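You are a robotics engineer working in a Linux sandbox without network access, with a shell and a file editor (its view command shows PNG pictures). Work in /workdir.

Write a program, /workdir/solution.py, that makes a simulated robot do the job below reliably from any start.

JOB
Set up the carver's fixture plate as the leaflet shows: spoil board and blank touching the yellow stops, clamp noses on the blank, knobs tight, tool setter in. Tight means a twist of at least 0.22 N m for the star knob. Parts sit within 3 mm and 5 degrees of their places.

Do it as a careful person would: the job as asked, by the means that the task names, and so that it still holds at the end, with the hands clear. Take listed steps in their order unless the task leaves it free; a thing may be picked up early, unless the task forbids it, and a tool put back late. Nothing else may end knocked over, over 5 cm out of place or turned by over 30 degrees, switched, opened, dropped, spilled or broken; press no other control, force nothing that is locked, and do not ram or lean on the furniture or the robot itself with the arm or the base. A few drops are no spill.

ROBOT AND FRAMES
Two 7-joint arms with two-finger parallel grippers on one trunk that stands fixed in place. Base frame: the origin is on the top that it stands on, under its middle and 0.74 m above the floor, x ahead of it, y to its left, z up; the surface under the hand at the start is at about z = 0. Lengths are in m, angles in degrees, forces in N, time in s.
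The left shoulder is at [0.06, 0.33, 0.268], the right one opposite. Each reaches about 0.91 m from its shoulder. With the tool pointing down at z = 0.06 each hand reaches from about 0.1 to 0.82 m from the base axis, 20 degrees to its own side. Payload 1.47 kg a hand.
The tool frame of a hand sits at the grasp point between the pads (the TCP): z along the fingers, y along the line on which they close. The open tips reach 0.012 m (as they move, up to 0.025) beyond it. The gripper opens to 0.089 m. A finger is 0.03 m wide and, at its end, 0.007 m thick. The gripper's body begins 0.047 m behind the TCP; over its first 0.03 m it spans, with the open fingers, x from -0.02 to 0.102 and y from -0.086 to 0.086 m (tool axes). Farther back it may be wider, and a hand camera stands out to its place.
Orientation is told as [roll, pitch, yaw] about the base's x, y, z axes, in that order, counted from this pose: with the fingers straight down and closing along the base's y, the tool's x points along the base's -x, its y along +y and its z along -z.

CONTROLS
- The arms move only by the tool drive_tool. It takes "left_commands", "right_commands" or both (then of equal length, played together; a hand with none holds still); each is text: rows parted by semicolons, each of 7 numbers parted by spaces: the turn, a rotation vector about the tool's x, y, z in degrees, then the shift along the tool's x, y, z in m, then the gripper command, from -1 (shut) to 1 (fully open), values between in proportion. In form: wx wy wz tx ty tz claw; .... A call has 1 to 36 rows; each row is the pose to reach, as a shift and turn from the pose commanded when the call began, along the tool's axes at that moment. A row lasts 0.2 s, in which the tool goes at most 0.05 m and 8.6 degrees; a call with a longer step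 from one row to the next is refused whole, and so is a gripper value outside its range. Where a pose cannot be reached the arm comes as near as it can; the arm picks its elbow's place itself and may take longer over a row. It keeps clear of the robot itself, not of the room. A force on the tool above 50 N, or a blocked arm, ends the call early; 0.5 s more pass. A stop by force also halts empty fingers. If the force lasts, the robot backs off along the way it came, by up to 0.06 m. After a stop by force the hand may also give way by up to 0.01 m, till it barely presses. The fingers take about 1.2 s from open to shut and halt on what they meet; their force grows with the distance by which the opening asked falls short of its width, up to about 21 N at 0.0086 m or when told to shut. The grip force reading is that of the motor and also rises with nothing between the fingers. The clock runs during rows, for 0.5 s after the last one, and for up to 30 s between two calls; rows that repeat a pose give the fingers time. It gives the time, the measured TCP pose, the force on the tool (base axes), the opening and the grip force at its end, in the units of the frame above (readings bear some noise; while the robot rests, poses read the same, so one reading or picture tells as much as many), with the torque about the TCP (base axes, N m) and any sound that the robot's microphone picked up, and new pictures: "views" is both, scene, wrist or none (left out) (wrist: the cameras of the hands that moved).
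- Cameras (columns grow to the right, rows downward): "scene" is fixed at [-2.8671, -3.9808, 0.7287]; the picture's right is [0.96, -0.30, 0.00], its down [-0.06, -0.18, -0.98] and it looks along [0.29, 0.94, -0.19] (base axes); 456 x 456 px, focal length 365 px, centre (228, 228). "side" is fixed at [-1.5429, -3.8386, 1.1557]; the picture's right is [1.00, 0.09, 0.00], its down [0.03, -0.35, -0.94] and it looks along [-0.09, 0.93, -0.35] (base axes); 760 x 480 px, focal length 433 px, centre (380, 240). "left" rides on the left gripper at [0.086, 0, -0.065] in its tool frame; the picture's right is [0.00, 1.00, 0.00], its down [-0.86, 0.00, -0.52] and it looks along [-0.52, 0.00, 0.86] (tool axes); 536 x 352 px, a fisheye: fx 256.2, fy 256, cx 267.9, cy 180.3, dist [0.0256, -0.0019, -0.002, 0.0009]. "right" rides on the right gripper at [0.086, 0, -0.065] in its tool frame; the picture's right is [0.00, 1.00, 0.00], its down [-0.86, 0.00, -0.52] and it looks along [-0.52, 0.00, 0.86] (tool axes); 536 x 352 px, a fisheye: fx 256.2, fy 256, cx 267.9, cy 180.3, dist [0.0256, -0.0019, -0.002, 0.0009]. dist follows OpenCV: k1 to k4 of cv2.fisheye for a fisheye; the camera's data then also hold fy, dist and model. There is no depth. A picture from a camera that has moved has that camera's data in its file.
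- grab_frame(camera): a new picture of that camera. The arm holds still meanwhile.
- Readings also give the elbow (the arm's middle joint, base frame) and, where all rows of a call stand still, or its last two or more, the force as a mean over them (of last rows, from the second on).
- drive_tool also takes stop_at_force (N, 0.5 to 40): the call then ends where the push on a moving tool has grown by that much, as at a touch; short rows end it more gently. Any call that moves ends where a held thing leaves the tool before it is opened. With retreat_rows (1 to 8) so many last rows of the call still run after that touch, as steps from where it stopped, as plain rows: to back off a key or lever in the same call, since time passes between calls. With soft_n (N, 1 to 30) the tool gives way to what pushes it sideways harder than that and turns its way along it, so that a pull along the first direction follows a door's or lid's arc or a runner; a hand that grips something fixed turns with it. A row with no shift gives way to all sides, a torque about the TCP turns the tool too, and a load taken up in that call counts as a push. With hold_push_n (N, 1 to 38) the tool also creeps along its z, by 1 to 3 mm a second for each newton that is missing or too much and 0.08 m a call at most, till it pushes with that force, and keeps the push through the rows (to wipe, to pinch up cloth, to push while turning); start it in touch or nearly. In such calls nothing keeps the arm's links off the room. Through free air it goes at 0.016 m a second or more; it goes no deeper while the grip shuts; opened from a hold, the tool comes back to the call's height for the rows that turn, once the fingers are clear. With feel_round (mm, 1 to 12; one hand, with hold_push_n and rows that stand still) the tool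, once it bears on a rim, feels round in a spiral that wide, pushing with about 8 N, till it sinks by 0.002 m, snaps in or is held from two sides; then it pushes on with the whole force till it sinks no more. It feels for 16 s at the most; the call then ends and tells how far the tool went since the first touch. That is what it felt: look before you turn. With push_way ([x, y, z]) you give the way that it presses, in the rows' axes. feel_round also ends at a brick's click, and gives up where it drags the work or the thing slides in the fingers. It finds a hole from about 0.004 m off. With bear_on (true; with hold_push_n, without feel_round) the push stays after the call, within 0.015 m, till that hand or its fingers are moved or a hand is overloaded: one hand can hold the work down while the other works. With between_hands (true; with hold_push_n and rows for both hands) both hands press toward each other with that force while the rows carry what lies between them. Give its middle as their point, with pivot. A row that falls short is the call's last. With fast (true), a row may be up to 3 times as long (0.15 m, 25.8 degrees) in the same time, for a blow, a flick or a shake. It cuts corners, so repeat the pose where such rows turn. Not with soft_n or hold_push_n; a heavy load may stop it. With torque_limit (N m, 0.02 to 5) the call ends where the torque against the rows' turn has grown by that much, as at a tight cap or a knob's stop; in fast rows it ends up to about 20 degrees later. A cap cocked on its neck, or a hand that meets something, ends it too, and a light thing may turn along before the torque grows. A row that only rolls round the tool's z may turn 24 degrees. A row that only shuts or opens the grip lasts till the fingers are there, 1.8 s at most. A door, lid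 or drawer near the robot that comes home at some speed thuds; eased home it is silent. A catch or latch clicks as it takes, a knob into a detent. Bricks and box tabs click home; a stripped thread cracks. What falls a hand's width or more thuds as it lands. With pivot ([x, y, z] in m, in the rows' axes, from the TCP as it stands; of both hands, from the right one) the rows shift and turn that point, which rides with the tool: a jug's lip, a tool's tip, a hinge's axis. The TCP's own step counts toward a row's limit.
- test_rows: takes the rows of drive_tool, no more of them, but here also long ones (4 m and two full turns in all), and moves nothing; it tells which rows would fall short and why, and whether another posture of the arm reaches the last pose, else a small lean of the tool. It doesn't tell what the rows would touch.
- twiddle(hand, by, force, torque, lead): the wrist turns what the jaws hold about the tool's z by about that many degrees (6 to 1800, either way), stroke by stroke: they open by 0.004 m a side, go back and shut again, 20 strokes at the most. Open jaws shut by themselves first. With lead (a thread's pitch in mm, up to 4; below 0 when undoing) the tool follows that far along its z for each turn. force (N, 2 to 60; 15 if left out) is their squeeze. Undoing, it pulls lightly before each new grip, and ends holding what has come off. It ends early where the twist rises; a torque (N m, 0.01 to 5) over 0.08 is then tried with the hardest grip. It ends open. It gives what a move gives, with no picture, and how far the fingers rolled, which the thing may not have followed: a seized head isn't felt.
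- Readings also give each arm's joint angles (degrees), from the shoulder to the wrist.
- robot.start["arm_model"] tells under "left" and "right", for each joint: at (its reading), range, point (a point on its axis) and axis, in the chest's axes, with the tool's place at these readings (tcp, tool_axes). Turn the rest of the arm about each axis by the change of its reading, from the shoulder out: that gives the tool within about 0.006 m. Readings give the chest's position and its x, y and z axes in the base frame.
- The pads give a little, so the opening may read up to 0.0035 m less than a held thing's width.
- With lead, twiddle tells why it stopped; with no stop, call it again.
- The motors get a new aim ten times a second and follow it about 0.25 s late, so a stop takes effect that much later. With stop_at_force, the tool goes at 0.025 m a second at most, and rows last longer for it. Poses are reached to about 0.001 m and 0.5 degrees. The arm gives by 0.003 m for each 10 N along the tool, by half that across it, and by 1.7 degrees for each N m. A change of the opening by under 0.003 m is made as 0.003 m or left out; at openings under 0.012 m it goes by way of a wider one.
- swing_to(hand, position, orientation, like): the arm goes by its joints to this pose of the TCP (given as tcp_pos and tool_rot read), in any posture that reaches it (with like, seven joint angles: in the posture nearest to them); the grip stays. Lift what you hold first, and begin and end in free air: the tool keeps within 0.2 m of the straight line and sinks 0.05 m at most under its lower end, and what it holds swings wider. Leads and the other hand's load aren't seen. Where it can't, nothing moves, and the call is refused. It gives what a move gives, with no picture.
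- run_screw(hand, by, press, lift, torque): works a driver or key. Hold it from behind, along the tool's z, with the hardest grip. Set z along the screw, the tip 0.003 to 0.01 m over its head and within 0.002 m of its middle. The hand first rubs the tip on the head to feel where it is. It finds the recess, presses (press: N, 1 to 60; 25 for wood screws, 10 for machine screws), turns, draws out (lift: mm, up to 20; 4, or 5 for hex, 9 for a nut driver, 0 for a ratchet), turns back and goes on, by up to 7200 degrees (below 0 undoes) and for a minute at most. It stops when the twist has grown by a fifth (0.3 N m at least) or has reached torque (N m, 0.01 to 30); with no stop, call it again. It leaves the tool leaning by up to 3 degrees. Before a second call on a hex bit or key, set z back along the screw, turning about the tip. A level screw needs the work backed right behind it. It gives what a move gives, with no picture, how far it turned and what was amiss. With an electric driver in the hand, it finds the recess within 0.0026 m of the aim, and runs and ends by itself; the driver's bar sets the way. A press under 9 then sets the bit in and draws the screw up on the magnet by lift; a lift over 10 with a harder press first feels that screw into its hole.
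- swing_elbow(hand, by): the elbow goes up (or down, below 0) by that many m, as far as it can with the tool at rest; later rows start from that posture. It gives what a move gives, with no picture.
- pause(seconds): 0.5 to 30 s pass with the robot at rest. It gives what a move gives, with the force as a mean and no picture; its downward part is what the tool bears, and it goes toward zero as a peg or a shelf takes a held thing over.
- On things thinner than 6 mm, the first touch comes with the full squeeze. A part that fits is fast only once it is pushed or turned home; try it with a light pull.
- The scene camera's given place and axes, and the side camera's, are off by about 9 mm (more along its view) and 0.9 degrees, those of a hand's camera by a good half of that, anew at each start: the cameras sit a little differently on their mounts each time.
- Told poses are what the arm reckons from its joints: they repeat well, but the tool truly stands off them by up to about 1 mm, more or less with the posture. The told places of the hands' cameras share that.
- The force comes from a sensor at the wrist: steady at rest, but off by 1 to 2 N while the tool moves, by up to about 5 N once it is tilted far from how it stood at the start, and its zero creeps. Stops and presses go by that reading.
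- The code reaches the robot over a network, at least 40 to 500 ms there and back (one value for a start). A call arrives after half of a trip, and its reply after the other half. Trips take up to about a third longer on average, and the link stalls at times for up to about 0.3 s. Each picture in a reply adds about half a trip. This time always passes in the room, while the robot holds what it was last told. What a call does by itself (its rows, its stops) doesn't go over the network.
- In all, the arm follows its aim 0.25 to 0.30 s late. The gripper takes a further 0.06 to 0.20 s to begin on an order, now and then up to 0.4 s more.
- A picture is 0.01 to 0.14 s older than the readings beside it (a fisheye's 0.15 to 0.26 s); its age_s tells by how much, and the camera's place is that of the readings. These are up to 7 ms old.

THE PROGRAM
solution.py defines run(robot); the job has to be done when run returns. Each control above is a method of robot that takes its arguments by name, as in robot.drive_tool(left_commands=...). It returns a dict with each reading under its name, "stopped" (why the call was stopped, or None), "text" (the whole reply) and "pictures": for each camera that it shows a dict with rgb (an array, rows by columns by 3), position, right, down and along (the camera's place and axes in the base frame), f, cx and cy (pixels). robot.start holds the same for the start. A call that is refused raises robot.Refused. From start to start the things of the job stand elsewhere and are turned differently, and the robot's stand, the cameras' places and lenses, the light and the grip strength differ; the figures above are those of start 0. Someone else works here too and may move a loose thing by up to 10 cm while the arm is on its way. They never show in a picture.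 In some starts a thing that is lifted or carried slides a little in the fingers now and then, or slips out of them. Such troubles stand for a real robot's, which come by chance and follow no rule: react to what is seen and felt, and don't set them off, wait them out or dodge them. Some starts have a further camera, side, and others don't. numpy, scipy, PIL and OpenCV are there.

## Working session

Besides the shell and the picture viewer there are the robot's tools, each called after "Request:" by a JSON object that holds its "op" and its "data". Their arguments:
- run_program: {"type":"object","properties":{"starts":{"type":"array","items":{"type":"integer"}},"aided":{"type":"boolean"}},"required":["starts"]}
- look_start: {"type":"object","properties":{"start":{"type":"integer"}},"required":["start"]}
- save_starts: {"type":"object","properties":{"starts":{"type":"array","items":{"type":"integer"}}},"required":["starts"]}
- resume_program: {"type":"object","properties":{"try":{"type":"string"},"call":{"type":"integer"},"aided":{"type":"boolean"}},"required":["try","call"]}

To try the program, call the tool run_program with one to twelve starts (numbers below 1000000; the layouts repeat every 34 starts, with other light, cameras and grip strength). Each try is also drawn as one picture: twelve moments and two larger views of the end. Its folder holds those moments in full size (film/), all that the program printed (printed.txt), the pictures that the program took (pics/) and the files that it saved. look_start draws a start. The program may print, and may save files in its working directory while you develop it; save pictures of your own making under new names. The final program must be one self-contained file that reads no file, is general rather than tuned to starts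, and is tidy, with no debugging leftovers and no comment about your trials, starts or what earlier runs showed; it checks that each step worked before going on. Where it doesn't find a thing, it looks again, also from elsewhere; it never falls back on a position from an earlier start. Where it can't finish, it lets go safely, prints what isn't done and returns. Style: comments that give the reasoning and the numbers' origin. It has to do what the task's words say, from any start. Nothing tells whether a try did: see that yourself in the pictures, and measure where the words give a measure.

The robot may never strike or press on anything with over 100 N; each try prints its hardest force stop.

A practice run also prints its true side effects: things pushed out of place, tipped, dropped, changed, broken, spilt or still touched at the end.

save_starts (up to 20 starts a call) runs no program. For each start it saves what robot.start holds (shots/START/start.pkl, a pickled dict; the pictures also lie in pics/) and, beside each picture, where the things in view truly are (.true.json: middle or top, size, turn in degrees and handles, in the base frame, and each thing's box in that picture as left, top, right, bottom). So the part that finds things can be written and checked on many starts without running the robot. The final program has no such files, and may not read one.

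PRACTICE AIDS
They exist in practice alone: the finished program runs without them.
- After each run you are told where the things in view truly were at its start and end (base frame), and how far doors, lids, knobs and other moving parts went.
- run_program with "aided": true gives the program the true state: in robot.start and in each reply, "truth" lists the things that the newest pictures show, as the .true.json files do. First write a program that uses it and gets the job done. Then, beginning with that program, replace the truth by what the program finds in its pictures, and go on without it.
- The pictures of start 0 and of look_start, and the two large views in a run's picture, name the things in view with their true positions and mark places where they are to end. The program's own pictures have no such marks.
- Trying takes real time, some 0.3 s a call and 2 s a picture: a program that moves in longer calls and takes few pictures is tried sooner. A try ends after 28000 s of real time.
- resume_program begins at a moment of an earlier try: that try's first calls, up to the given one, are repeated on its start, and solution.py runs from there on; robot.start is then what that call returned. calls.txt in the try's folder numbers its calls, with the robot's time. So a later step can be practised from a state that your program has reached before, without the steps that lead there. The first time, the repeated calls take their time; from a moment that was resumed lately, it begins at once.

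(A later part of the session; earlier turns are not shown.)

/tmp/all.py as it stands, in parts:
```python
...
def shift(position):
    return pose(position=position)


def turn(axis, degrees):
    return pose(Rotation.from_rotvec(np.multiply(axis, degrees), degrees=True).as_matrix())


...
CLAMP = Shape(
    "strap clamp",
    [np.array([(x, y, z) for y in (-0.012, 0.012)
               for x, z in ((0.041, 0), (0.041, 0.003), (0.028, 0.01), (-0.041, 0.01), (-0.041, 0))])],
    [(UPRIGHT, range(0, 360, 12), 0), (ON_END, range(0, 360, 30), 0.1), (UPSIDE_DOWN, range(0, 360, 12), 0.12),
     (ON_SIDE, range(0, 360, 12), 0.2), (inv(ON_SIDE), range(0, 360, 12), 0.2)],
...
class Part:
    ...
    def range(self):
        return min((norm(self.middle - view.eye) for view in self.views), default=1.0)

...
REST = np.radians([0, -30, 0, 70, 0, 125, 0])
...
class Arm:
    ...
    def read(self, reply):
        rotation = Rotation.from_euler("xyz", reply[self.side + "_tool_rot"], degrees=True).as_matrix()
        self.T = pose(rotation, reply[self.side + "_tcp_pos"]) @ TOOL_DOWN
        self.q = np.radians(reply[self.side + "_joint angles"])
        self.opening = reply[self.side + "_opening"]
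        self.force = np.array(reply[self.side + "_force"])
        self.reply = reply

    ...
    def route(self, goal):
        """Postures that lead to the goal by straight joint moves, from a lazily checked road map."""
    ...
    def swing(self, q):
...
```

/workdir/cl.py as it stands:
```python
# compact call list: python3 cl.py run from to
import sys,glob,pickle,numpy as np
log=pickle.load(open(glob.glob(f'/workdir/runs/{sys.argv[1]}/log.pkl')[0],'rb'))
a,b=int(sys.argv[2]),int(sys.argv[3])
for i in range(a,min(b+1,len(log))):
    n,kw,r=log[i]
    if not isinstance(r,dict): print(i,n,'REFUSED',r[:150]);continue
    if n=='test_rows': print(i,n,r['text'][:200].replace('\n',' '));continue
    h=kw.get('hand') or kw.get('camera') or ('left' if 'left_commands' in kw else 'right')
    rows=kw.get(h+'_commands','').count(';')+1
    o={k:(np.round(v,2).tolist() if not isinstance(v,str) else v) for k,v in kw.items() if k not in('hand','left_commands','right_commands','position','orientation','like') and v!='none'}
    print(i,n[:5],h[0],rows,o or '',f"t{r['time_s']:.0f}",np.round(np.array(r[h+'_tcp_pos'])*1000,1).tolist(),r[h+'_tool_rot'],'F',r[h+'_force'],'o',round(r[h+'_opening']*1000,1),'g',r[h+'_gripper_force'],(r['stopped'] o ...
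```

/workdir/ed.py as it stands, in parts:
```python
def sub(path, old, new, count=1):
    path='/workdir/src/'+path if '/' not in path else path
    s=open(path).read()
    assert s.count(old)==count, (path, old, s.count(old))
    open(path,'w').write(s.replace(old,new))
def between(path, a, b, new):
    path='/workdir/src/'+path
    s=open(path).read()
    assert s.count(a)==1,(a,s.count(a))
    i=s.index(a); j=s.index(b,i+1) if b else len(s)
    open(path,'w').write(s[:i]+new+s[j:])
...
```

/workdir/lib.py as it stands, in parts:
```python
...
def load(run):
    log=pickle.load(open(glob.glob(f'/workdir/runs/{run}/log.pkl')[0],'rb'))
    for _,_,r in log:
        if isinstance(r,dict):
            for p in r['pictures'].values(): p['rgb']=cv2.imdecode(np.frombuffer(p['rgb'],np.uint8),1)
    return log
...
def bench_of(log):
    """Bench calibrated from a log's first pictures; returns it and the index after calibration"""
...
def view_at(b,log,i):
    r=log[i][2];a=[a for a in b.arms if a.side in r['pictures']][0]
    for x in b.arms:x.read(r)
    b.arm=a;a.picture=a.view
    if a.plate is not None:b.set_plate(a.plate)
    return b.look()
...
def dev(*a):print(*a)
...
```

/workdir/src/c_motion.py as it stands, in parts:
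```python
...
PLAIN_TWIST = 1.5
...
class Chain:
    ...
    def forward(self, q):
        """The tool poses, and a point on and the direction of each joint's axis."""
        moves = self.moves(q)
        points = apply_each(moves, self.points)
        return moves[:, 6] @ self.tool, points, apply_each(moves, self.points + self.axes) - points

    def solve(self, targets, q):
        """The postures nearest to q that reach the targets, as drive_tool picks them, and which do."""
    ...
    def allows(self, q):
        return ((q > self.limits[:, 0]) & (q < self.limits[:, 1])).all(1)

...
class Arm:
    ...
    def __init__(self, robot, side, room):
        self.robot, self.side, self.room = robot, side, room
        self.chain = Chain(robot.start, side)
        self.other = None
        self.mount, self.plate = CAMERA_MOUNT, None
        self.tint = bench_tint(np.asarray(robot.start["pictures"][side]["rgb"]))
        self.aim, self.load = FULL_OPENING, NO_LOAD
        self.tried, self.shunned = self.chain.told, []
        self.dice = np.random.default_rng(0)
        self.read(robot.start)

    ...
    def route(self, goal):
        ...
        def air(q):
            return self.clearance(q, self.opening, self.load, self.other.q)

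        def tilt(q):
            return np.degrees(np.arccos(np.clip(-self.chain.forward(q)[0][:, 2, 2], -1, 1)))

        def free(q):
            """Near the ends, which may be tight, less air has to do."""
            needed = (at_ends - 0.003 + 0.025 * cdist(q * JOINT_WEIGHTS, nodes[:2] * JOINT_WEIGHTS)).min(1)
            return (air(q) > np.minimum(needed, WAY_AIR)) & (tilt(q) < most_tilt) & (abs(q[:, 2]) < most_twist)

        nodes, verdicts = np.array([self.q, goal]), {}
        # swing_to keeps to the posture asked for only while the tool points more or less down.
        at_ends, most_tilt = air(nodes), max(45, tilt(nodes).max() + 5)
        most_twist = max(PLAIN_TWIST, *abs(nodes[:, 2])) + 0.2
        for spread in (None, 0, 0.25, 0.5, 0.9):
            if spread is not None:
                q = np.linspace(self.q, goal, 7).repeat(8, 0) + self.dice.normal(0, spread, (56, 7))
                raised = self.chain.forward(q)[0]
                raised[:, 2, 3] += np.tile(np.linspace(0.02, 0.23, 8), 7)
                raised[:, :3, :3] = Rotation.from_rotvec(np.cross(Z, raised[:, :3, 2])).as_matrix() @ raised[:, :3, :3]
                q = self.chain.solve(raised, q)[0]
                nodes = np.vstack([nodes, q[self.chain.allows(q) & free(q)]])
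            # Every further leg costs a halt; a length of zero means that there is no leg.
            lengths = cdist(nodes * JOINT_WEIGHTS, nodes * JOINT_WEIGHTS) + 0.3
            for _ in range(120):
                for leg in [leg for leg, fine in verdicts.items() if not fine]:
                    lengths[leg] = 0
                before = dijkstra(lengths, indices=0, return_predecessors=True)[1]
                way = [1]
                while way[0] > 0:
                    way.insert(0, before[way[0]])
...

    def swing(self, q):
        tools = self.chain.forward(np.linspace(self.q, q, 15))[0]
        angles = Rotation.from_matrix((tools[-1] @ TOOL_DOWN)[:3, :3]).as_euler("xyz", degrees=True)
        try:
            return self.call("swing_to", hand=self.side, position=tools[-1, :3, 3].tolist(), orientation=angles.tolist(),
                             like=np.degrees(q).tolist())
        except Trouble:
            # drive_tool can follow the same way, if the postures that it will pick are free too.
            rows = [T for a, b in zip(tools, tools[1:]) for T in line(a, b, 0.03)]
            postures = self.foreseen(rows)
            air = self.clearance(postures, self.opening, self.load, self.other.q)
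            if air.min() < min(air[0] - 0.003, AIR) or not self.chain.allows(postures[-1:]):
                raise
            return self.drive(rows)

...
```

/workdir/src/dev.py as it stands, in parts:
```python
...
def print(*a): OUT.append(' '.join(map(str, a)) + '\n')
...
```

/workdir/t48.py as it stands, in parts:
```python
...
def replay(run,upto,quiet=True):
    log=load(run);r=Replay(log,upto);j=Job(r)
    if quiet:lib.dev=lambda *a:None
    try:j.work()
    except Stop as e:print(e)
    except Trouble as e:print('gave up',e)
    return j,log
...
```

View /workdir/v/p.png

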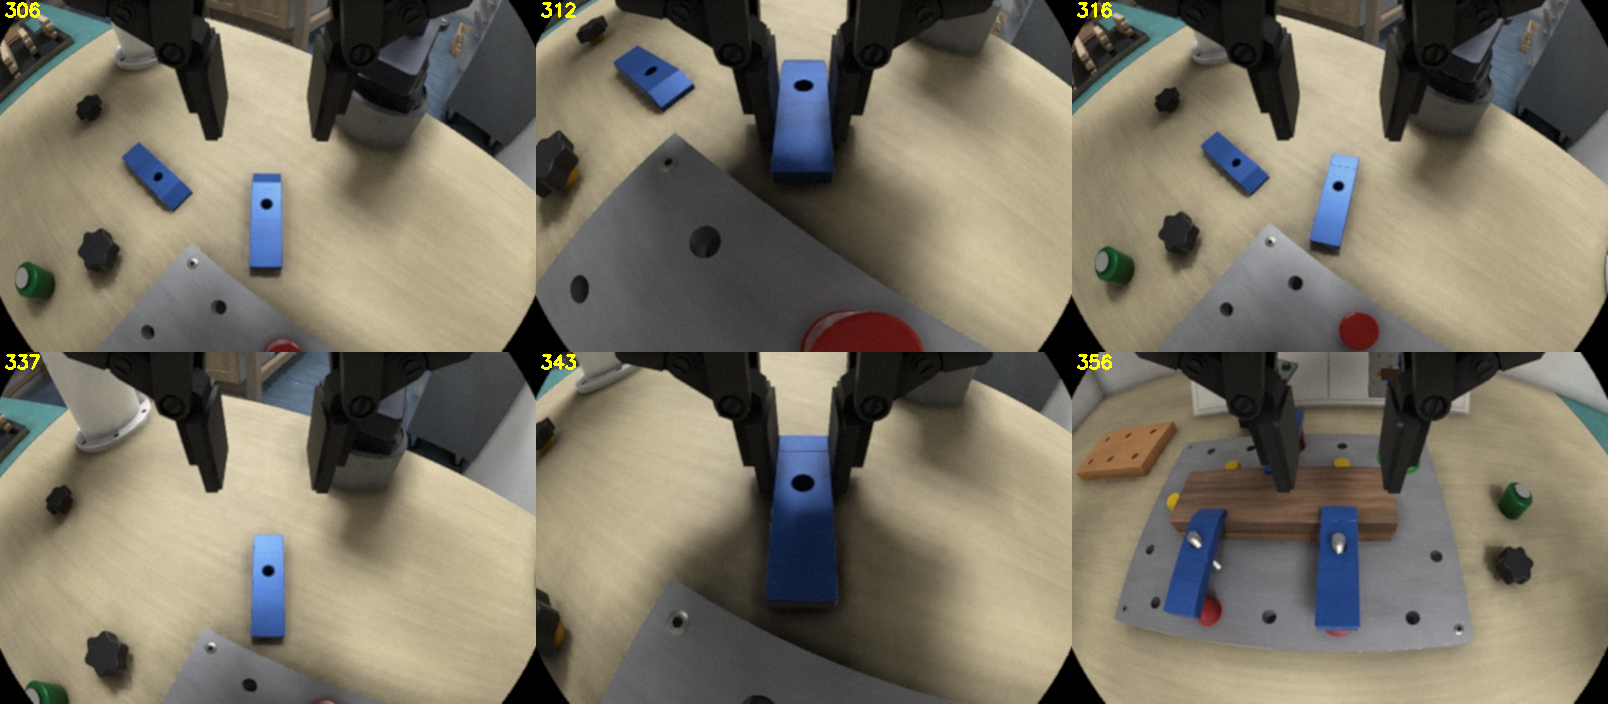

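```bash
cd /workdir && cat t48.py; cat lib.py | head -70; ls runs | tr '\n' ' '; cat ed.py; cat x_drag.py
```

```text
# replay a run's calls through the present program: python3 t48.py run upto ; stops at first divergence or at call upto
from lib import *
import lib
class Stop(Exception):pass
class Replay:
    class Refused(Exception):pass
    def __init__(s,log,upto):s.log=log;s.i=0;s.start=log[0][2];s.upto=upto
    def __getattr__(s,name):
        def f(**kw):
            s.i+=1
            if s.i>=min(s.upto,len(s.log)):raise Stop(f'end at {s.i}')
            n,k,r=s.log[s.i]
            if n!=name or set(k)!=set(kw):raise Stop(f'diverged at {s.i}: {name} {list(kw)} vs {n} {list(k)}')
            if isinstance(r,str):raise s.Refused(r)
            return r
        return f
def replay(run,upto,quiet=True):
    log=load(run);r=Replay(log,upto);j=Job(r)
    if quiet:lib.dev=lambda *a:None
    try:j.work()
    except Stop as e:print(e)
    except Trouble as e:print('gave up',e)
    return j,log
if __name__=='__main__':
    j,log=replay(sys.argv[1],int(sys.argv[2]))
    b=j.bench
    for p in b.parts:print(p.shape.name,p.middle,round(p.lean),'yaw %.0f'%np.degrees(np.arctan2(p.T[1,0],p.T[0,0])),round(p.misfit,2),'fitted'*(p.place is not None))
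    for a in b.arms:print(np.degrees(a.tried).round(),[np.degrees(q).round() for q in a.shunned])
import glob,pickle,time,sys
exec(compile('\n'.join(open(f).read() for f in sorted(glob.glob('/workdir/src/[a-z]_*.py'))),'/tmp/all.py','exec'))
open('/tmp/all.py','w').write('\n'.join(open(f).read() for f in sorted(glob.glob('/workdir/src/[a-z]_*.py'))))
np.set_printoptions(precision=4,suppress=True,linewidth=170)
def load(run):
    log=pickle.load(open(glob.glob(f'/workdir/runs/{run}/log.pkl')[0],'rb'))
    for _,_,r in log:
        if isinstance(r,dict):
            for p in r['pictures'].values(): p['rgb']=cv2.imdecode(np.frombuffer(p['rgb'],np.uint8),1)
    return log
class Fake:
    """kinematic stand-in: moves as told, no pictures"""
    class Refused(Exception):pass
    def __init__(s,start): s.start=start
NAMES={'yellow stop':STOP,'red heel post':POST,'blue strap clamp':CLAMP,'spoil board':SPOIL,'thick carving blank':BLANK,'green tool setter':SETTER,'star knob':KNOB,'drilled post block':BLOCK}
def bench_of(log):
    """Bench calibrated from a log's first pictures; returns it and the index after calibration"""
    b=Bench(Fake(log[0][2]));b.overviews=[a.view() for a in b.arms];b.plate=find_plate(b.overviews)
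    pics=[(i,next(iter(r['pictures']))) for i,(n,kw,r) in enumerate(log) if i and isinstance(r,dict) and r['pictures']]
    while b.plate is None:
        b.overviews.append(view_at(b,log,pics.pop(0)[0]));b.plate=find_plate(b.overviews[-1:])
    b.measure_room();b.rms=[]
    for k in range(2):
        vs=[view_at(b,log,pics.pop(0)[0]) for _ in range(4)];a=b.arm
        a.mount,a.plate,e=calibrate(vs,b.plate);b.set_plate(a.plate);b.rms.append(e)
        for v in b.overviews+vs:
            if v.side==a.side:v.set_mount(a.mount)
        b.overviews+=vs
    b.measure_room()
    return b,[i for i,_ in pics]
def view_at(b,log,i):
    r=log[i][2];a=[a for a in b.arms if a.side in r['pictures']][0]
    for x in b.arms:x.read(r)
    b.arm=a;a.picture=a.view
    if a.plate is not None:b.set_plate(a.plate)
    return b.look()
def truth_of(log,upto=None):
    T={}
    for _,_,r in log[:upto]:
        if isinstance(r,dict):
            for t in r.get('truth',[]):T[t['name'],tuple(t['centre'])]=t
    return list(T.values())
def draw(v,parts,sc=2,dim=True):
    im=v.rgb[...,::-1].copy()
    if dim: im[~v.clear]=im[~v.clear]//2
    im=cv2.resize(im,None,fx=sc,fy=sc,interpolation=cv2.INTER_CUBIC)
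    for p in parts:
        _,uv,_=v.outline(p.shape,p.T)
        for u in uv[::2]:cv2.circle(im,tuple(np.round((u+.5)*sc-.5).astype(int)),0,(255,0,255),-1)
    return np.ascontiguousarray(im[::-1,::-1])
def sheet(path,ims,cols):
    h=max(i.shape[0] for i in ims);w=max(i.shape[1] for i in ims)
    ims=[np.pad(i,((0,h-i.shape[0]),(0,w-i.shape[1]),(0,0))) for i in ims]
    while len(ims)%cols: ims.append(ims[0]*0)
    cv2.imwrite(path,np.vstack([np.hstack(ims[i:i+cols]) for i in range(0,len(ims),cols)]))
def compare(p,T):
    c=[t for t in T if NAMES.get(t['name']) is p.shape]
    if not c:return f'{p.shape.name:14s} {p.middle} no truth'
    t=min(c,key=lambda t:norm(p.middle-t['centre']))
    per={CLAMP:360,KNOB:60,SPOIL:180,BLANK:180,BLOCK:180}.get(p.shape)
    dy=((np.degrees(np.arctan2(p.T[1,0],p.T[0,0]))-t['yaw']-90*(p.shape is CLAMP)+per/2)%per-per/2) if per else 0
    return f"{p.shape.name:14s} {p.middle[:2].round(3)} err {np.round((p.middle-t['centre'])*1000,1)} dyaw {dy:.1f} lean {p.lean:.0f}/{t['tilt']} misfit {p.misfit:.2f} range {p.range:.2f} n{len(p.views)}"
def crop(v,shape,T,size=300,label='',mask=False):
    c=v.project(apply(T,shape.middle));r=max(np.abs(v.project(apply(T,shape.corners))-c).max()*1.25,14);sc=size/2/r
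    M=np.array([[-sc,0,size/2+sc*c[0]],[0,-sc,size/2+sc*c[1]]])
    src=v.rgb[...,::-1] if not mask else cv2.cvtColor((v.mask(shape)*255).astype(np.uint8),cv2.COLOR_GRAY2BGR)
    im=cv2.warpAffine(np.ascontiguousarray(src),M,(size,size),flags=cv2.INTER_CUBIC)
    if not mask: im=np.clip(im*(200/max(np.percentile(im,90),60)),0,255).astype(np.uint8)
    _,uv,n=v.outline(shape,T)
    if len(uv):
003_start0 004_start0 005_start0 006_start0 007_start0 007_start23 007_start9 008_start16 009_start2 010_start13 010_start4 011_start5 012_start4 013_start13 013_start4 013_start5 013_start7 014_start1 014_start13 014_start3 014_start5 014_start6 014_start7 014_start8 014_start9 015_start7 016_start0 016_start13 016_start24 016_start27 016_start3 016_start9 017_start13 017_start2 017_start24 017_start27 018_start2 018_start27 019_start2 019_start24 020_start10 020_start11 020_start12 020_start14 020_start15 020_start17 020_start18 020_start19 020_start2 020_start20 020_start21 020_start27 021_start10 021_start11 021_start12 021_start15 022_start10 022_start11 022_start13 022_start15 023_start12 023_start18 023_start19 023_start20 023_start22 023_start23 023_start25 023_start26 024_start0 024_start24 024_start28 024_start29 024_start30 024_start31 024_start32 024_start33 def sub(path, old, new, count=1):
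    path='/workdir/src/'+path if '/' not in path else path
    s=open(path).read()
    assert s.count(old)==count, (path, old, s.count(old))
    open(path,'w').write(s.replace(old,new))
def between(path, a, b, new):
    path='/workdir/src/'+path
    s=open(path).read()
    assert s.count(a)==1,(a,s.count(a))
    i=s.index(a); j=s.index(b,i+1) if b else len(s)
    open(path,'w').write(s[:i]+new+s[j:])
A,B,C,D,E,F='a_parts.py','b_vision.py','c_motion.py','d_bench.py','e_plans.py','f_job.py'
def run(robot):
    job = Job(robot); b = job.bench
    b.get_bearings(); b.survey()
    todo = [p for p in b.parts if p.shape in PINS and p.lean > 60][:1]
    for p in todo:
        try:
            b.inspect(p)
            plan = plan_drag(b, p)
            print(p.shape.name, 'at', p.middle.round(4), p.T[:3, :3].round(2).tolist(), 'plan', plan and (plan[0].arm.side, plan[1].round(3)))
            if plan:
                job.drag(p, *plan); b.inspect(p)
                print('   now', p.middle.round(4), p.T[:3, :3].round(2).tolist(), p in b.parts)
        except Trouble as e: print(e)
    job.fitted = []; job.stand_down()
```

```bash
cd /workdir && sed -n 1,40p runs/024_start0/dev.txt | cut -c1-200
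```

```text
[36] surveyed; missing {}
[46] grip yellow stop left tilt 0 open 0.016 at [0.325 0.307 0.018] fit [0.41  0.016 0.09 ] 0.1945 0.8210762 0.6922926 q [4, -16, 1, 170, 1, 26, -48]
[52] in hand [-1.01  0.08  1.  ] -0.8 0.1353 0.114 
[52] plate [ 0.96 -0.14  0.13]
[55] insert [0. 0. 0.] [ 0.005 -0.423 -0.17 ] [ 0.  -0.2  0.5]
[75] grip yellow stop left tilt 15 open 0.016 at [0.628 0.113 0.018] fit [0.285 0.196 0.089] 0.082 0.8498717 0.7771442 q [9, 37, 8, 98, 14, 43, 93]
[80] in hand [-0.55  0.    0.96] 1.22 0.1756 0.1539 
[80] plate [ 0.696  0.17  -0.221]
[83] insert [0. 0. 0.] [ 0.6  -0.95  0.64] [ 0.3 -0.5  0.6]
[87]    check yellow stop seen 0.48 col 0.64 misfit 0.16 gain 0.55 off 3.0 turned 2.2 ASTRAY
[109] grip yellow stop left tilt 30 open 0.0155 at [0.531 0.228 0.008] fit [-0.454  0.092  0.264] 0.2318 0.8494624 0.7210186 q [0, 42, 9, 89, 4, 77, 18]
[115] in hand [0.31 0.25 1.19] 2.72 0.0553 0.03 
[118] lay by -1.83 [0.531 0.228 0.008]
yellow stop: the left arm finds no free way.
yellow stop: the left arm finds no free way.
yellow stop: the left arm finds no free way.
yellow stop: the left arm finds no free way.
yellow stop: the left arm finds no free way.
yellow stop: the left arm finds no free way.
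[149] grip yellow stop left tilt 0 open 0.016 at [0.341 0.358 0.018] fit [ 1.72 -0.01  0.08] 0.1692 0.8133509 0.64645904 q [-2, -12, -5, 167, -3, 26, 85]
[154] in hand [-0.81  0.2   1.45] -0.0392 0.2082 0.1069 
[154] plate [-0.663 -0.58  -0.028]
[157] insert [0. 0. 0.] [ 0.106 -0.252  0.419] [ 0.2 -0.6  0.7]
[179] grip spoil board right tilt 15 open 0.056 at [0.097 0.148 0.005] fit [0.18  0.081 0.143] 0.3209 0.98447114 0.9486382 q [70, 22, 9, 127, 22, 34, 72]
[184] in hand [-2.67  0.11  1.37] 0.0283 0.4226 0.0736 SLID
[186] in hand [-0.049  0.003  0.112] -0.0014 0.0667 0.067 
[186] plate [0.277 0.23  0.061]
[189] board [ 0.177  0.237 -0.553]
[197] push [0. 1. 0.] -0.1128 8.66 False
[205] push [1. 0. 0.] 0.1877 9.01 False
[208]    stops [0.031 0.162 0.359 0.127] [ 0.202 -0.01  -0.197] [-1.46 -0.96 -0.42]
[208] against 0.2015 -0.4176
[210]    check spoil board seen 0.99 col 0.97 misfit 0.03 gain 0.01 off 0.6 turned 0.3 
[219] grip blank right tilt 0 open 0.056 at [0.347 0.154 0.01 ] fit [-0.451  0.081  0.567] 0.1373 0.9744223 0.98972213 q [53, 33, 6, 106, -5, 40, -32]
[223] in hand [-0.06  0.11  1.45] -0.3321 0.1248 0.0854 
[223] plate [ 0.038  0.025 -0.051]
[226] board [0.54 0.3  0.89]
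[234] push [0. 1. 0.] -0.2128 8.65 False
[245] push [1. 0. 0.] -0.6117 8.5 True
[248]    stops [0.114 0.022 0.104 0.15 ] [0.029 0.207 0.645] [-1.36  1.62  0.56]
```

```bash
cd /workdir && export OMP_NUM_THREADS=1 && python3 cl.py 024_start0 100 150 j | cut -c1-250; python3 t48.py 024_start0 123
```

```text
100 drive l 2  t231 [376.8, -66.2, 129.4] [0.2, -0.1, 119.9] F [-0.1, -0.6, 0.0] o 31.5 g 0.0   [61.8, 14.2, -11.0, 116.6, 3.7, 49.7, -11.5]
101 swing l 1  t233 [487.5, 63.1, 292.2] [0.1, -0.1, 155.8] F [0.0, -0.5, 0.4] o 31.5 g 0.1   [32.5, 5.0, -0.6, 100.4, 0.1, 74.7, 7.7]
102 swing l 1  t235 [543.3, 229.3, 134.2] [0.0, -30.1, -168.0] F [-0.1, 0.1, 0.7] o 31.5 g 0.1   [-0.5, 33.8, 9.9, 85.8, 4.9, 89.1, 19.8]
103 drive l 2 {'views': 'wrist'} t237 [543.2, 229.0, 134.4] [0.0, -30.0, -168.1] F [-0.1, 0.0, 0.7] o 31.5 g 0.1   [-0.4, 33.7, 9.9, 85.9, 4.9, 89.0, 19.8]
104 swing l 1  t239 [544.6, 230.7, 134.7] [0.0, -30.0, -168.9] F [-0.3, -0.2, 0.5] o 31.5 g 0.2   [-0.4, 34.1, 9.9, 85.3, 4.5, 89.3, 19.1]
105 test_rows every row is in reach
106 drive l 21 {'stop_at_force': 8} t244 [544.2, 230.1, 38.9] [0.0, -30.0, -168.9] F [-0.1, -0.2, 0.6] o 31.5 g 0.2   [0.3, 41.7, 9.1, 89.3, 3.8, 77.8, 18.0]
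107 drive l 5 {'stop_at_force': 8} t246 [544.9, 230.9, 31.7] [0.0, -30.0, -168.9] F [-0.2, -0.3, 0.6] o 31.5 g 0.1   [0.3, 42.5, 9.0, 89.2, 3.7, 77.1, 17.8]
108 drive l 2  t248 [544.9, 231.2, 31.8] [0.0, -29.9, -169.2] F [-0.1, -0.4, 0.6] o 15.5 g 21.3   [0.4, 42.5, 9.0, 89.2, 3.6, 77.1, 17.6]
109 drive l 2 {'views': 'wrist'} t249 [544.9, 231.2, 31.8] [0.0, -30.0, -169.2] F [-0.3, -0.4, 0.6] o 15.5 g 20.9   [0.4, 42.5, 9.0, 89.2, 3.6, 77.1, 17.6]
110 drive l 4  t251 [545.0, 231.1, 46.9] [0.0, -29.9, -169.2] F [-0.1, -0.5, 0.3] o 15.5 g 21.1   [0.3, 41.0, 9.1, 89.0, 3.7, 78.7, 17.8]
111 drive l 4  t253 [545.0, 231.0, 136.1] [0.0, -30.0, -169.2] F [-0.4, -0.3, -0.2] o 15.5 g 20.7   [0.0, 34.1, 9.5, 84.9, 4.6, 89.7, 18.8]
112 swing l 1  t256 [546.7, 373.4, 192.7] [-18.1, 6.9, -164.2] F [0.4, -0.7, -0.3] o 15.5 g 21.4   [65.9, 12.1, -66.4, 118.9, -10.1, 55.1, 22.7]
113 swing l 1  t258 [514.6, 334.9, 277.2] [0.8, 13.1, -94.7] F [0.4, -0.7, -0.3] o 15.5 g 20.7   [102.6, 24.2, -107.5, 115.7, 11.1, 69.0, 75.7]
114 swing l 1  t260 [328.0, 338.5, 138.0] [-0.2, 59.6, -120.2] F [0.5, -1.7, -1.2] o 15.5 g 21.3   [160.3, 62.0, -98.9, 174.6, 4.5, 40.4, 96.9]
115 drive l 2 {'views': 'wrist'} t261 [328.3, 337.8, 137.7] [-0.3, 59.5, -120.2] F [0.2, -1.8, -1.0] o 15.5 g 20.6   [160.2, 62.0, -98.9, 174.5, 4.5, 40.5, 96.9]
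116 test_rows every row is in reach
117 drive l 21 {'stop_at_force': 8} t266 [328.2, 337.6, 38.4] [0.3, 59.9, -119.7] F [0.3, -2.0, -0.8] o 15.5 g 21.1   [135.7, 57.0, -66.1, 170.8, 9.7, 22.5, 112.9]
118 drive l 12 {'stop_at_force': 4.5} t270 [328.3, 337.5, 30.9] [0.4, 59.9, -119.7] F [0.3, -2.1, 0.4] o 15.5 g 20.5 stopped in row 11 (left hand): the force on the tool changed by as much as was asked; the   [133.7, 57.4, -63.7, 170.3, 10.1, 21.3, 1
119 drive l 2  t271 [328.2, 337.7, 30.9] [0.4, 59.9, -119.7] F [0.1, -1.8, -0.9] o 28.0 g 0.0   [133.7, 57.4, -63.7, 170.3, 10.1, 21.3, 113.9]
120 drive l 5  t273 [328.3, 337.7, 131.5] [0.3, 59.4, -119.9] F [0.4, -1.8, -0.8] o 28.0 g 0.1   [159.3, 62.1, -96.4, 174.8, 7.0, 39.1, 96.7]
121 drive l 2 {'views': 'wrist'} t274 [328.3, 337.8, 131.2] [0.3, 59.5, -119.9] F [0.3, -1.9, -0.9] o 28.0 g 0.1   [159.2, 62.1, -96.2, 174.8, 7.0, 39.1, 96.8]
122 drive l 2  t276 [328.3, 337.8, 131.1] [0.3, 59.5, -119.9] F [0.5, -2.0, -0.9] o 40.0 g 0.0   [159.2, 62.1, -96.2, 174.8, 7.0, 39.1, 96.8]
123 drive l 2 {'views': 'wrist'} t278 [328.3, 337.8, 131.1] [0.3, 59.5, -119.9] F [0.5, -2.0, -1.0] o 40.0 g 0.0   [159.2, 62.1, -96.2, 174.8, 7.0, 39.1, 96.8]
124 drive l 2  t280 [328.3, 337.8, 131.1] [0.3, 59.5, -119.9] F [0.6, -1.8, -1.1] o 32.0 g 0.1   [159.2, 62.1, -96.2, 174.8, 7.0, 39.1, 96.8]
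125 drive l 2  t281 [328.3, 337.8, 131.1] [0.3, 59.5, -119.9] F [0.4, -1.8, -1.0] o 40.0 g 0.0   [159.2, 62.1, -96.2, 174.8, 7.0, 39.1, 96.8]
126 drive l 2 {'views': 'wrist'} t282 [328.3, 337.8, 131.1] [0.3, 59.5, -119.9] F [0.5, -1.9, -0.9] o 40.0 g 0.1   [159.2, 62.1, -96.2, 174.8, 7.0, 39.1, 96.8]
127 drive l 2  t284 [328.3, 337.8, 131.0] [0.3, 59.5, -119.9] F [0.5, -2.1, -0.9] o 32.0 g 0.1   [159.2, 62.1, -96.1, 174.8, 7.0, 39.1, 96.8]
128 drive l 2  t286 [328.3, 337.8, 131.0] [0.3, 59.5, -119.9] F [0.3, -2.0, -1.0] o 40.0 g 0.0   [159.2, 62.1, -96.1, 174.8, 7.0, 39.1, 96.9]
129 drive l 2 {'views': 'wrist'} t287 [328.3, 337.8, 131.0] [0.3, 59.5, -119.9] F [0.3, -1.9, -0.9] o 40.0 g 0.0   [159.2, 62.1, -96.1, 174.8, 7.0, 39.1, 96.9]
130 drive l 2  t289 [328.2, 337.9, 130.8] [0.3, 59.5, -119.9] F [0.4, -2.0, -0.8] o 32.0 g 0.0   [159.2, 62.1, -96.1, 174.8, 7.0, 39.1, 96.9]
131 drive l 2  t291 [328.2, 337.9, 130.8] [0.3, 59.5, -119.9] F [0.4, -1.9, -0.7] o 40.0 g 0.0   [159.2, 62.1, -96.1, 174.8, 7.0, 39.1, 96.9]
132 drive l 2 {'views': 'wrist'} t292 [328.2, 337.9, 130.8] [0.3, 59.5, -120.0] F [0.4, -2.2, -0.9] o 40.0 g 0.1   [159.2, 62.1, -96.1, 174.8, 7.0, 39.1, 96.9]
133 drive l 2  t294 [328.2, 337.9, 130.8] [0.3, 59.5, -120.0] F [0.6, -1.9, -1.0] o 32.0 g 0.1   [159.2, 62.1, -96.1, 174.8, 7.0, 39.1, 96.9]
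134 drive l 2  t296 [328.2, 337.9, 130.7] [0.3, 59.5, -120.0] F [0.5, -2.0, -0.8] o 40.0 g 0.2   [159.2, 62.1, -96.1, 174.8, 7.0, 39.1, 96.9]
135 drive l 2 {'views': 'wrist'} t297 [328.2, 337.9, 130.7] [0.3, 59.5, -120.0] F [0.6, -2.0, -1.0] o 40.0 g 0.1   [159.2, 62.1, -96.1, 174.8, 7.0, 39.1, 96.9]
136 drive l 2  t298 [328.2, 337.9, 130.7] [0.3, 59.5, -120.0] F [0.6, -1.9, -0.9] o 32.0 g 0.0   [159.2, 62.1, -96.1, 174.8, 7.0, 39.1, 96.9]
137 drive l 2  t300 [328.4, 338.0, 132.0] [0.3, 59.5, -120.0] F [0.4, -2.2, -0.9] o 40.0 g 0.0   [159.3, 62.2, -96.3, 174.8, 7.0, 39.2, 96.7]
138 drive l 2 {'views': 'wrist'} t301 [328.4, 338.0, 131.9] [0.3, 59.5, -120.0] F [0.4, -2.2, -0.9] o 40.0 g 0.1   [159.3, 62.2, -96.3, 174.8, 7.0, 39.2, 96.7]
139 drive l 2  t303 [328.4, 338.0, 131.9] [0.3, 59.5, -120.0] F [0.3, -2.1, -1.0] o 32.0 g 0.0   [159.3, 62.2, -96.3, 174.8, 7.0, 39.2, 96.7]
140 swing l 1  t306 [459.6, 36.3, 503.2] [20.1, 0.4, -79.0] F [-0.2, -0.9, -0.4] o 32.0 g 0.1   [116.5, 29.8, -105.2, 74.7, 20.0, 93.6, 119.7]
141 swing l 1  t310 [470.9, 341.5, 194.4] [0.1, 0.2, -116.4] F [0.0, -0.5, 0.3] o 32.0 g 0.1   [-3.1, -9.0, 1.5, 132.5, 0.1, 56.3, 62.0]
142 swing l 1  t311 [341.0, 357.3, 130.3] [-0.4, 0.5, -94.0] F [0.1, -0.5, 0.2] o 32.0 g 0.1   [-12.6, -29.8, 7.8, 161.5, 4.5, 48.5, 77.3]
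143 drive l 2 {'views': 'wrist'} t312 [341.0, 357.4, 130.2] [-0.4, 0.5, -94.1] F [-0.1, -0.4, 0.1] o 32.0 g 0.1   [-12.5, -29.7, 7.8, 161.5, 4.4, 48.5, 77.2]
144 swing l 1  t314 [340.8, 357.3, 129.9] [-0.4, 0.5, -90.8] F [-0.2, -0.4, -0.1] o 32.0 g 0.0   [-1.3, -29.6, -4.1, 161.6, -3.5, 48.3, 86.6]
145 test_rows every row is in reach
146 drive l 17 {'stop_at_force': 8} t319 [340.8, 356.6, 52.8] [-0.4, 0.5, -90.9] F [0.0, -0.7, 0.4] o 32.0 g 0.0   [-1.6, -14.6, -4.2, 166.3, -3.3, 28.7, 86.4]
147 drive l 5 {'stop_at_force': 8} t320 [340.5, 358.4, 43.7] [-0.2, 0.1, -90.8] F [0.2, -0.4, 0.0] o 32.0 g 0.0   [-1.5, -12.5, -4.8, 166.7, -2.6, 26.0, 85.3]
148 drive l 2  t322 [340.6, 358.4, 43.8] [-0.2, 0.1, -90.8] F [0.3, -0.2, 0.3] o 16.0 g 20.7   [-1.5, -12.5, -4.8, 166.7, -2.6, 26.0, 85.3]
149 drive l 2 {'views': 'wrist'} t324 [340.6, 358.4, 43.8] [-0.2, 0.1, -90.8] F [0.2, -0.3, 0.1] o 16.0 g 21.4   [-1.5, -12.5, -4.8, 166.7, -2.6, 26.0, 85.3]
150 drive l 4  t325 [341.2, 358.0, 59.3] [-0.2, 0.1, -90.8] F [0.1, -0.6, -0.3] o 16.0 g 21.3   [-1.7, -16.2, -4.5, 166.2, -2.8, 30.2, 85.5]
yellow stop: the left arm finds no free way.
end at 123
yellow stop [0.3409 0.3573 0.018 ] 0 yaw 13 0.05 
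yellow stop [ 0.3684 -0.0515  0.023 ] 0 yaw 0 0.16 fitted
red heel post [0.6145 0.2648 0.0209] 0 yaw -5 0.12 
red heel post [0.4444 0.3298 0.0206] 0 yaw -8 0.04 
post block [0.4535 0.1733 0.0103] 0 yaw 91 0.27 
blank [0.3482 0.1543 0.0092] 0 yaw 96 0.2 
yellow stop [ 0.3318 -0.0036  0.023 ] 0 yaw 0 0.21 fitted
spoil board [0.0951 0.1481 0.0053] 0 yaw 169 0.13 
red heel post [ 0.1861 -0.0039  0.011 ] 90 yaw -176 0.15 
strap clamp [ 0.1616 -0.2423  0.005 ] 0 yaw 98 0.27 
strap clamp [ 0.3416 -0.361   0.005 ] 0 yaw -142 0.14 
star knob [ 0.1772 -0.3754  0.0115] 0 yaw -23 0.15 
strap clamp [ 0.4752 -0.45    0.0053] 0 yaw 49 0.14 
star knob [ 0.4173 -0.5482  0.0115] 0 yaw 52 0.17 
star knob [ 0.3631 -0.4633  0.0115] 0 yaw -10 0.21 
tool setter [ 0.1677 -0.4787  0.0155] 0 yaw -2 0.28 
[-14. -30.   9. 162.   6.  48. -27.] [array([-14., -30.,   9., 162.,   6.,  48., -27.])]
[  0. -30.   0.  70.   0. 125.   0.] []
```

```bash
cd /workdir && export OMP_NUM_THREADS=1 && python3 - <<'E'
from ed import *
sub(C,'''        for spread in (None, 0, 0.25, 0.5, 0.9):
            if spread is not None:
                q = np.linspace(self.q, goal, 7).repeat(8, 0) + self.dice.normal(0, spread, (56, 7))
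''','''        # Out of an awkward posture, the way it came is the likeliest way.
        for guide, spread in [(None, 0), *itertools.product([np.linspace(self.q, goal, 7)], (0, 0.25)),
                              *itertools.product([np.array(self.trail), np.linspace(self.q, goal, 7)], (0.1, 0.5, 0.9))]:
            if guide is not None:
                q = guide.repeat(8, 0) + self.dice.normal(0, spread, (56, 7))
''')
sub(C,'''        self.tried, self.shunned = self.chain.told, []
''','''        self.tried, self.shunned = self.chain.told, []
        self.trail = collections.deque([REST] * 7, maxlen=7)
''')
sub(C,'''    def swing(self, q):
''','''    def swing(self, q):
        self.trail.append(self.q)
''')
E
cat > t53.py <<'E'
from t48 import *
j,log=replay('024_start0',122)
a=j.bench.arms[0]
print(np.degrees(np.array(a.trail)).round())
for goal in (np.radians([-14,-30,9,162,6,48,-27]),REST):
  for s in range(6):
    a.dice=np.random.default_rng(s);t=time.time()
    try:r=a.route(goal);print(s,len(r),round(time.time()-t,2))
    except Trouble as e:print(s,e,round(time.time()-t,2))
E
python3 t53.py
```

```text
yellow stop: the left arm finds no free way.
end at 122
[[  29.   10.   25.  123.   -6.   48. -123.]
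 [  62.   14.  -11.  117.    4.   50.  -12.]
 [  32.    5.   -1.  100.    0.   75.    8.]
 [  -0.   34.   10.   86.    5.   89.   20.]
 [   0.   34.   10.   85.    5.   90.   19.]
 [  66.   12.  -66.  119.  -10.   55.   23.]
 [ 103.   24. -108.  116.   11.   69.   76.]]
0 the left arm finds no free way 1.06
1 the left arm finds no free way 1.23
2 3 0.78
3 the left arm finds no free way 1.09
4 3 0.82
5 the left arm finds no free way 1.02
0 the left arm finds no free way 0.94
1 the left arm finds no free way 0.95
2 3 0.7
3 the left arm finds no free way 1.05
4 3 0.78
5 3 0.88
```

```bash
cd /workdir && export OMP_NUM_THREADS=1 && python3 - <<'E'
from ed import *
between(C,'''        nodes, verdicts = np.array([self.q, goal]), {}''','''            # Every further leg costs a halt''','''        nodes = np.array([self.q, goal])
        at_ends = air(nodes)
        for spread in (None, 0, 0.25, 0.5, 0.5, 0.9, 0.9):
            # swing_to keeps to the posture asked for only while the tool points more or less down.
            licence = max(spread or 0, 0.25)
            most_tilt = max(45, tilt(nodes[:2]).max() + 20 * licence)
            most_twist = max(PLAIN_TWIST, *abs(nodes[:2, 2])) + 0.8 * licence
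            if spread is not None:
                q = np.linspace(self.q, goal, 7).repeat(8, 0) + self.dice.normal(0, spread, (56, 7))
                raised = self.chain.forward(q)[0]
                raised[:, 2, 3] += np.tile(np.linspace(0.02, 0.23, 8), 7)
                raised[:, :3, :3] = Rotation.from_rotvec(np.cross(Z, raised[:, :3, 2])).as_matrix() @ raised[:, :3, :3]
                # Out of an awkward posture, the way it came is the likeliest way.
                q = np.vstack([self.chain.solve(raised, q)[0], *(self.trail if spread > 0.25 else ())])
                nodes = np.vstack([nodes, q[self.chain.allows(q) & free(q)]])
            verdicts = {}
''')
sub(C,'''        self.trail = collections.deque([REST] * 7, maxlen=7)
''','''        self.trail = collections.deque(maxlen=8)
''')
E
python3 t53.py; sed -n '/def route/,/def rise/p' src/c_motion.py
```

```text
Looking from elsewhere: the left arm finds no free way.
diverged at 28: swing_to ['hand', 'position', 'orientation', 'like'] vs drive_tool ['left_commands', 'views']
[[ 71.  11. -13. 115.   3.  54. -45.]
 [ 72.  11. -14. 115.   3.  54.  45.]
 [ 68.  11. -10. 115.   2.  54. 135.]
 [  4.   3.  -1. 115.   0.  62.  63.]
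 [ -0. -64.  14. 162.  13.  81.  34.]
 [ 14. -46.  34. 146.  26.  77.  71.]
 [ 44.   1.  36. 104.  -1.  75. 102.]
 [ 66. -10.   5. 130.   1.  60. 100.]]
0 1 0.0
1 1 0.0
2 1 0.0
3 1 0.0
4 1 0.0
5 1 0.0
0 2 0.14
1 2 0.13
2 2 0.13
3 2 0.13
4 2 0.13
5 2 0.13
    def route(self, goal):
        """Postures that lead to the goal by straight joint moves, from a lazily checked road map."""
        def air(q):
            return self.clearance(q, self.opening, self.load, self.other.q)

        def tilt(q):
            return np.degrees(np.arccos(np.clip(-self.chain.forward(q)[0][:, 2, 2], -1, 1)))

        def free(q):
            """Near the ends, which may be tight, less air has to do."""
            needed = (at_ends - 0.003 + 0.025 * cdist(q * JOINT_WEIGHTS, nodes[:2] * JOINT_WEIGHTS)).min(1)
            return (air(q) > np.minimum(needed, WAY_AIR)) & (tilt(q) < most_tilt) & (abs(q[:, 2]) < most_twist)

        nodes = np.array([self.q, goal])
        at_ends = air(nodes)
        for spread in (None, 0, 0.25, 0.5, 0.5, 0.9, 0.9):
            # swing_to keeps to the posture asked for only while the tool points more or less down.
            licence = max(spread or 0, 0.25)
            most_tilt = max(45, tilt(nodes[:2]).max() + 20 * licence)
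            most_twist = max(PLAIN_TWIST, *abs(nodes[:2, 2])) + 0.8 * licence
            if spread is not None:
                q = np.linspace(self.q, goal, 7).repeat(8, 0) + self.dice.normal(0, spread, (56, 7))
                raised = self.chain.forward(q)[0]
                raised[:, 2, 3] += np.tile(np.linspace(0.02, 0.23, 8), 7)
                raised[:, :3, :3] = Rotation.from_rotvec(np.cross(Z, raised[:, :3, 2])).as_matrix() @ raised[:, :3, :3]
                # Out of an awkward posture, the way it came is the likeliest way.
                q = np.vstack([self.chain.solve(raised, q)[0], *(self.trail if spread > 0.25 else ())])
                nodes = np.vstack([nodes, q[self.chain.allows(q) & free(q)]])
            verdicts = {}
            # Every further leg costs a halt; a length of zero means that there is no leg.
            lengths = cdist(nodes * JOINT_WEIGHTS, nodes * JOINT_WEIGHTS) + 0.3
            for _ in range(120):
                for leg in [leg for leg, fine in verdicts.items() if not fine]:
                    lengths[leg] = 0
                before = dijkstra(lengths, indices=0, return_predecessors=True)[1]
                way = [1]
                while way[0] > 0:
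                    way.insert(0, before[way[0]])
                if way[0] < 0:
                    break
                for a, b in zip(way, way[1:]):
                    if (a, b) not in verdicts:
                        steps = 3 + int(norm((nodes[a] - nodes[b]) * JOINT_WEIGHTS) / 0.04)
                        verdicts[a, b] = free(np.linspace(nodes[a], nodes[b], steps)).all()
                if all(verdicts[leg] for leg in zip(way, way[1:])):
                    return nodes[way[1:]]
        raise Trouble(f"the {self.side} arm finds no free way")

    def rise(self):
```

```bash
cd /workdir && export OMP_NUM_THREADS=1 && python3 - <<'E'
from ed import *
between(C,'''        nodes = np.array([self.q, goal])
        at_ends''','''            if spread is not None:''','''        nodes, verdicts = np.array([self.q, goal]), {}
        # swing_to keeps to the posture asked for only while the tool points more or less down.
        at_ends, most_tilt = air(nodes), max(45, tilt(nodes).max() + 5)
        most_twist = max(PLAIN_TWIST, *abs(nodes[:, 2])) + 0.3
        for spread in (None, 0, 0.25, 0.5, 0.9, 0.5):
''')
sub(C,'''            verdicts = {}
''','')
sub(C,'''            for _ in range(120):
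''','''            for _ in range(2 * len(nodes)):
''')
sub(C,'''*(self.trail if spread > 0.25 else ())])''','''*(self.trail if spread == 0.25 else ())])''')
E
cat > t53.py <<'E'
from lib import *
log=load('024_start0')
b,_=bench_of(log)
a=b.arms[0]
for x in b.arms:x.read(log[122][2])
a.trail.extend(np.radians(log[i][2]['left_joint angles']) for i in (100,101,103,111,112,113))
for keep in (1,0):
 if not keep:a.trail.clear()
 for goal in (np.radians([-14,-30,9,162,6,48,-27]),REST):
  for s in range(6):
    a.dice=np.random.default_rng(s);t=time.time()
    try:r=a.route(goal);print(s,len(r),round(time.time()-t,2),end=' | ')
    except Trouble as e:print(s,'none',round(time.time()-t,2),end=' | ')
  print()
E
python3 t53.py
```

```text
0 3 0.26 | 1 3 0.3 | 2 3 0.28 | 3 3 0.25 | 4 3 0.24 | 5 3 0.3 | 
0 3 0.17 | 1 3 0.17 | 2 3 0.19 | 3 3 0.23 | 4 4 0.24 | 5 3 0.18 | 
0 none 0.34 | 1 3 0.4 | 2 none 0.34 | 3 none 0.29 | 4 none 0.36 | 5 none 0.36 | 
0 none 0.37 | 1 3 0.13 | 2 3 0.4 | 3 none 0.5 | 4 3 0.3 | 5 none 0.38 | 
```

```bash
cd /workdir && export OMP_NUM_THREADS=1 && sed -i 's/collections.deque(maxlen=8)/collections.deque(maxlen=12)/' src/c_motion.py && cat > t54.py <<'E'
from lib import *
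import re
FLIP=shift(CLAMP.middle)@turn(X,180)@shift(-CLAMP.middle)
data=[]
for run in sorted(glob.glob('runs/02[0234]_*')):
    try: txt=open(run+'/dev.txt').read()
    except: continue
    idx=[int(m) for m in re.findall(r'\[(\d+)\] grip strap clamp',txt)]
    if not idx:continue
    log=load(run[5:]);b,_=bench_of(log)
    for i in idx:
        r=log[i][2];a=[a for a in b.arms if a.side in r['pictures']][0]
        c=[t for t in r.get('truth',[]) if 'clamp' in t['name']]
        if not c:continue
        v=view_at(b,log,i)
        t=min(c,key=lambda t:norm(a.T[:3,3]-t['centre']))
        j=i-1
        while not(isinstance(log[j][2],dict) and log[j][2]['pictures']):j-=1
        v0=view_at(b,log,j)
        data.append((run[5:],i,t,v,v0))
pickle.dump([(r,i,t,[dict(vars(x)) for x in (v,v0)]) for r,i,t,v,v0 in data],open('clampgrips.pkl','wb'))
print(len(data),data[-1][2])
E
python3 t54.py; ls -la clampgrips.pkl
```

```text
Traceback (most recent call last):
  File "/workdir/t54.py", line 10, in <module>
    log=load(run[5:]);b,_=bench_of(log)
                          ~~~~~~~~^^^^^
  File "/workdir/lib.py", line 27, in bench_of
    if v.side==a.side:v.set_mount(a.mount)
                      ~~~~~~~~~~~^^^^^^^^^
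  File "/tmp/all.py", line 355, in set_mount
    self.T = self.tool @ mount
             ~~~~~~~~~~^~~~~~~
ValueError: matmul: Input operand 1 does not have enough dimensions (has 0, gufunc core with signature (n?,k),(k,m?)->(n?,m?) requires 1)
ls: cannot access 'clampgrips.pkl': No such file or directory
```

```bash
cd /workdir && export OMP_NUM_THREADS=1 && python3 - <<'E'
s=open('t54.py').read()
s=s.replace("log=load(run[5:]);b,_=bench_of(log)","""log=load(run[5:])
    try:b,_=bench_of(log)
    except Exception as e:print(run,'no calib');continue""")
open('t54.py','w').write(s)
E
python3 t54.py; ls -la clampgrips.pkl
```

```text
runs/020_start27 no calib
73 {'name': 'blue strap clamp', 'centre': [0.171, -0.023, 0.005], 'size': [0.024, 0.082, 0.01], 'yaw': -66.0, 'tilt': 180, 'foot_top_z': [0.0, 0.01]}
-rw-r--r-- 1 agent agent 220552080 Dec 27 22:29 clampgrips.pkl
```

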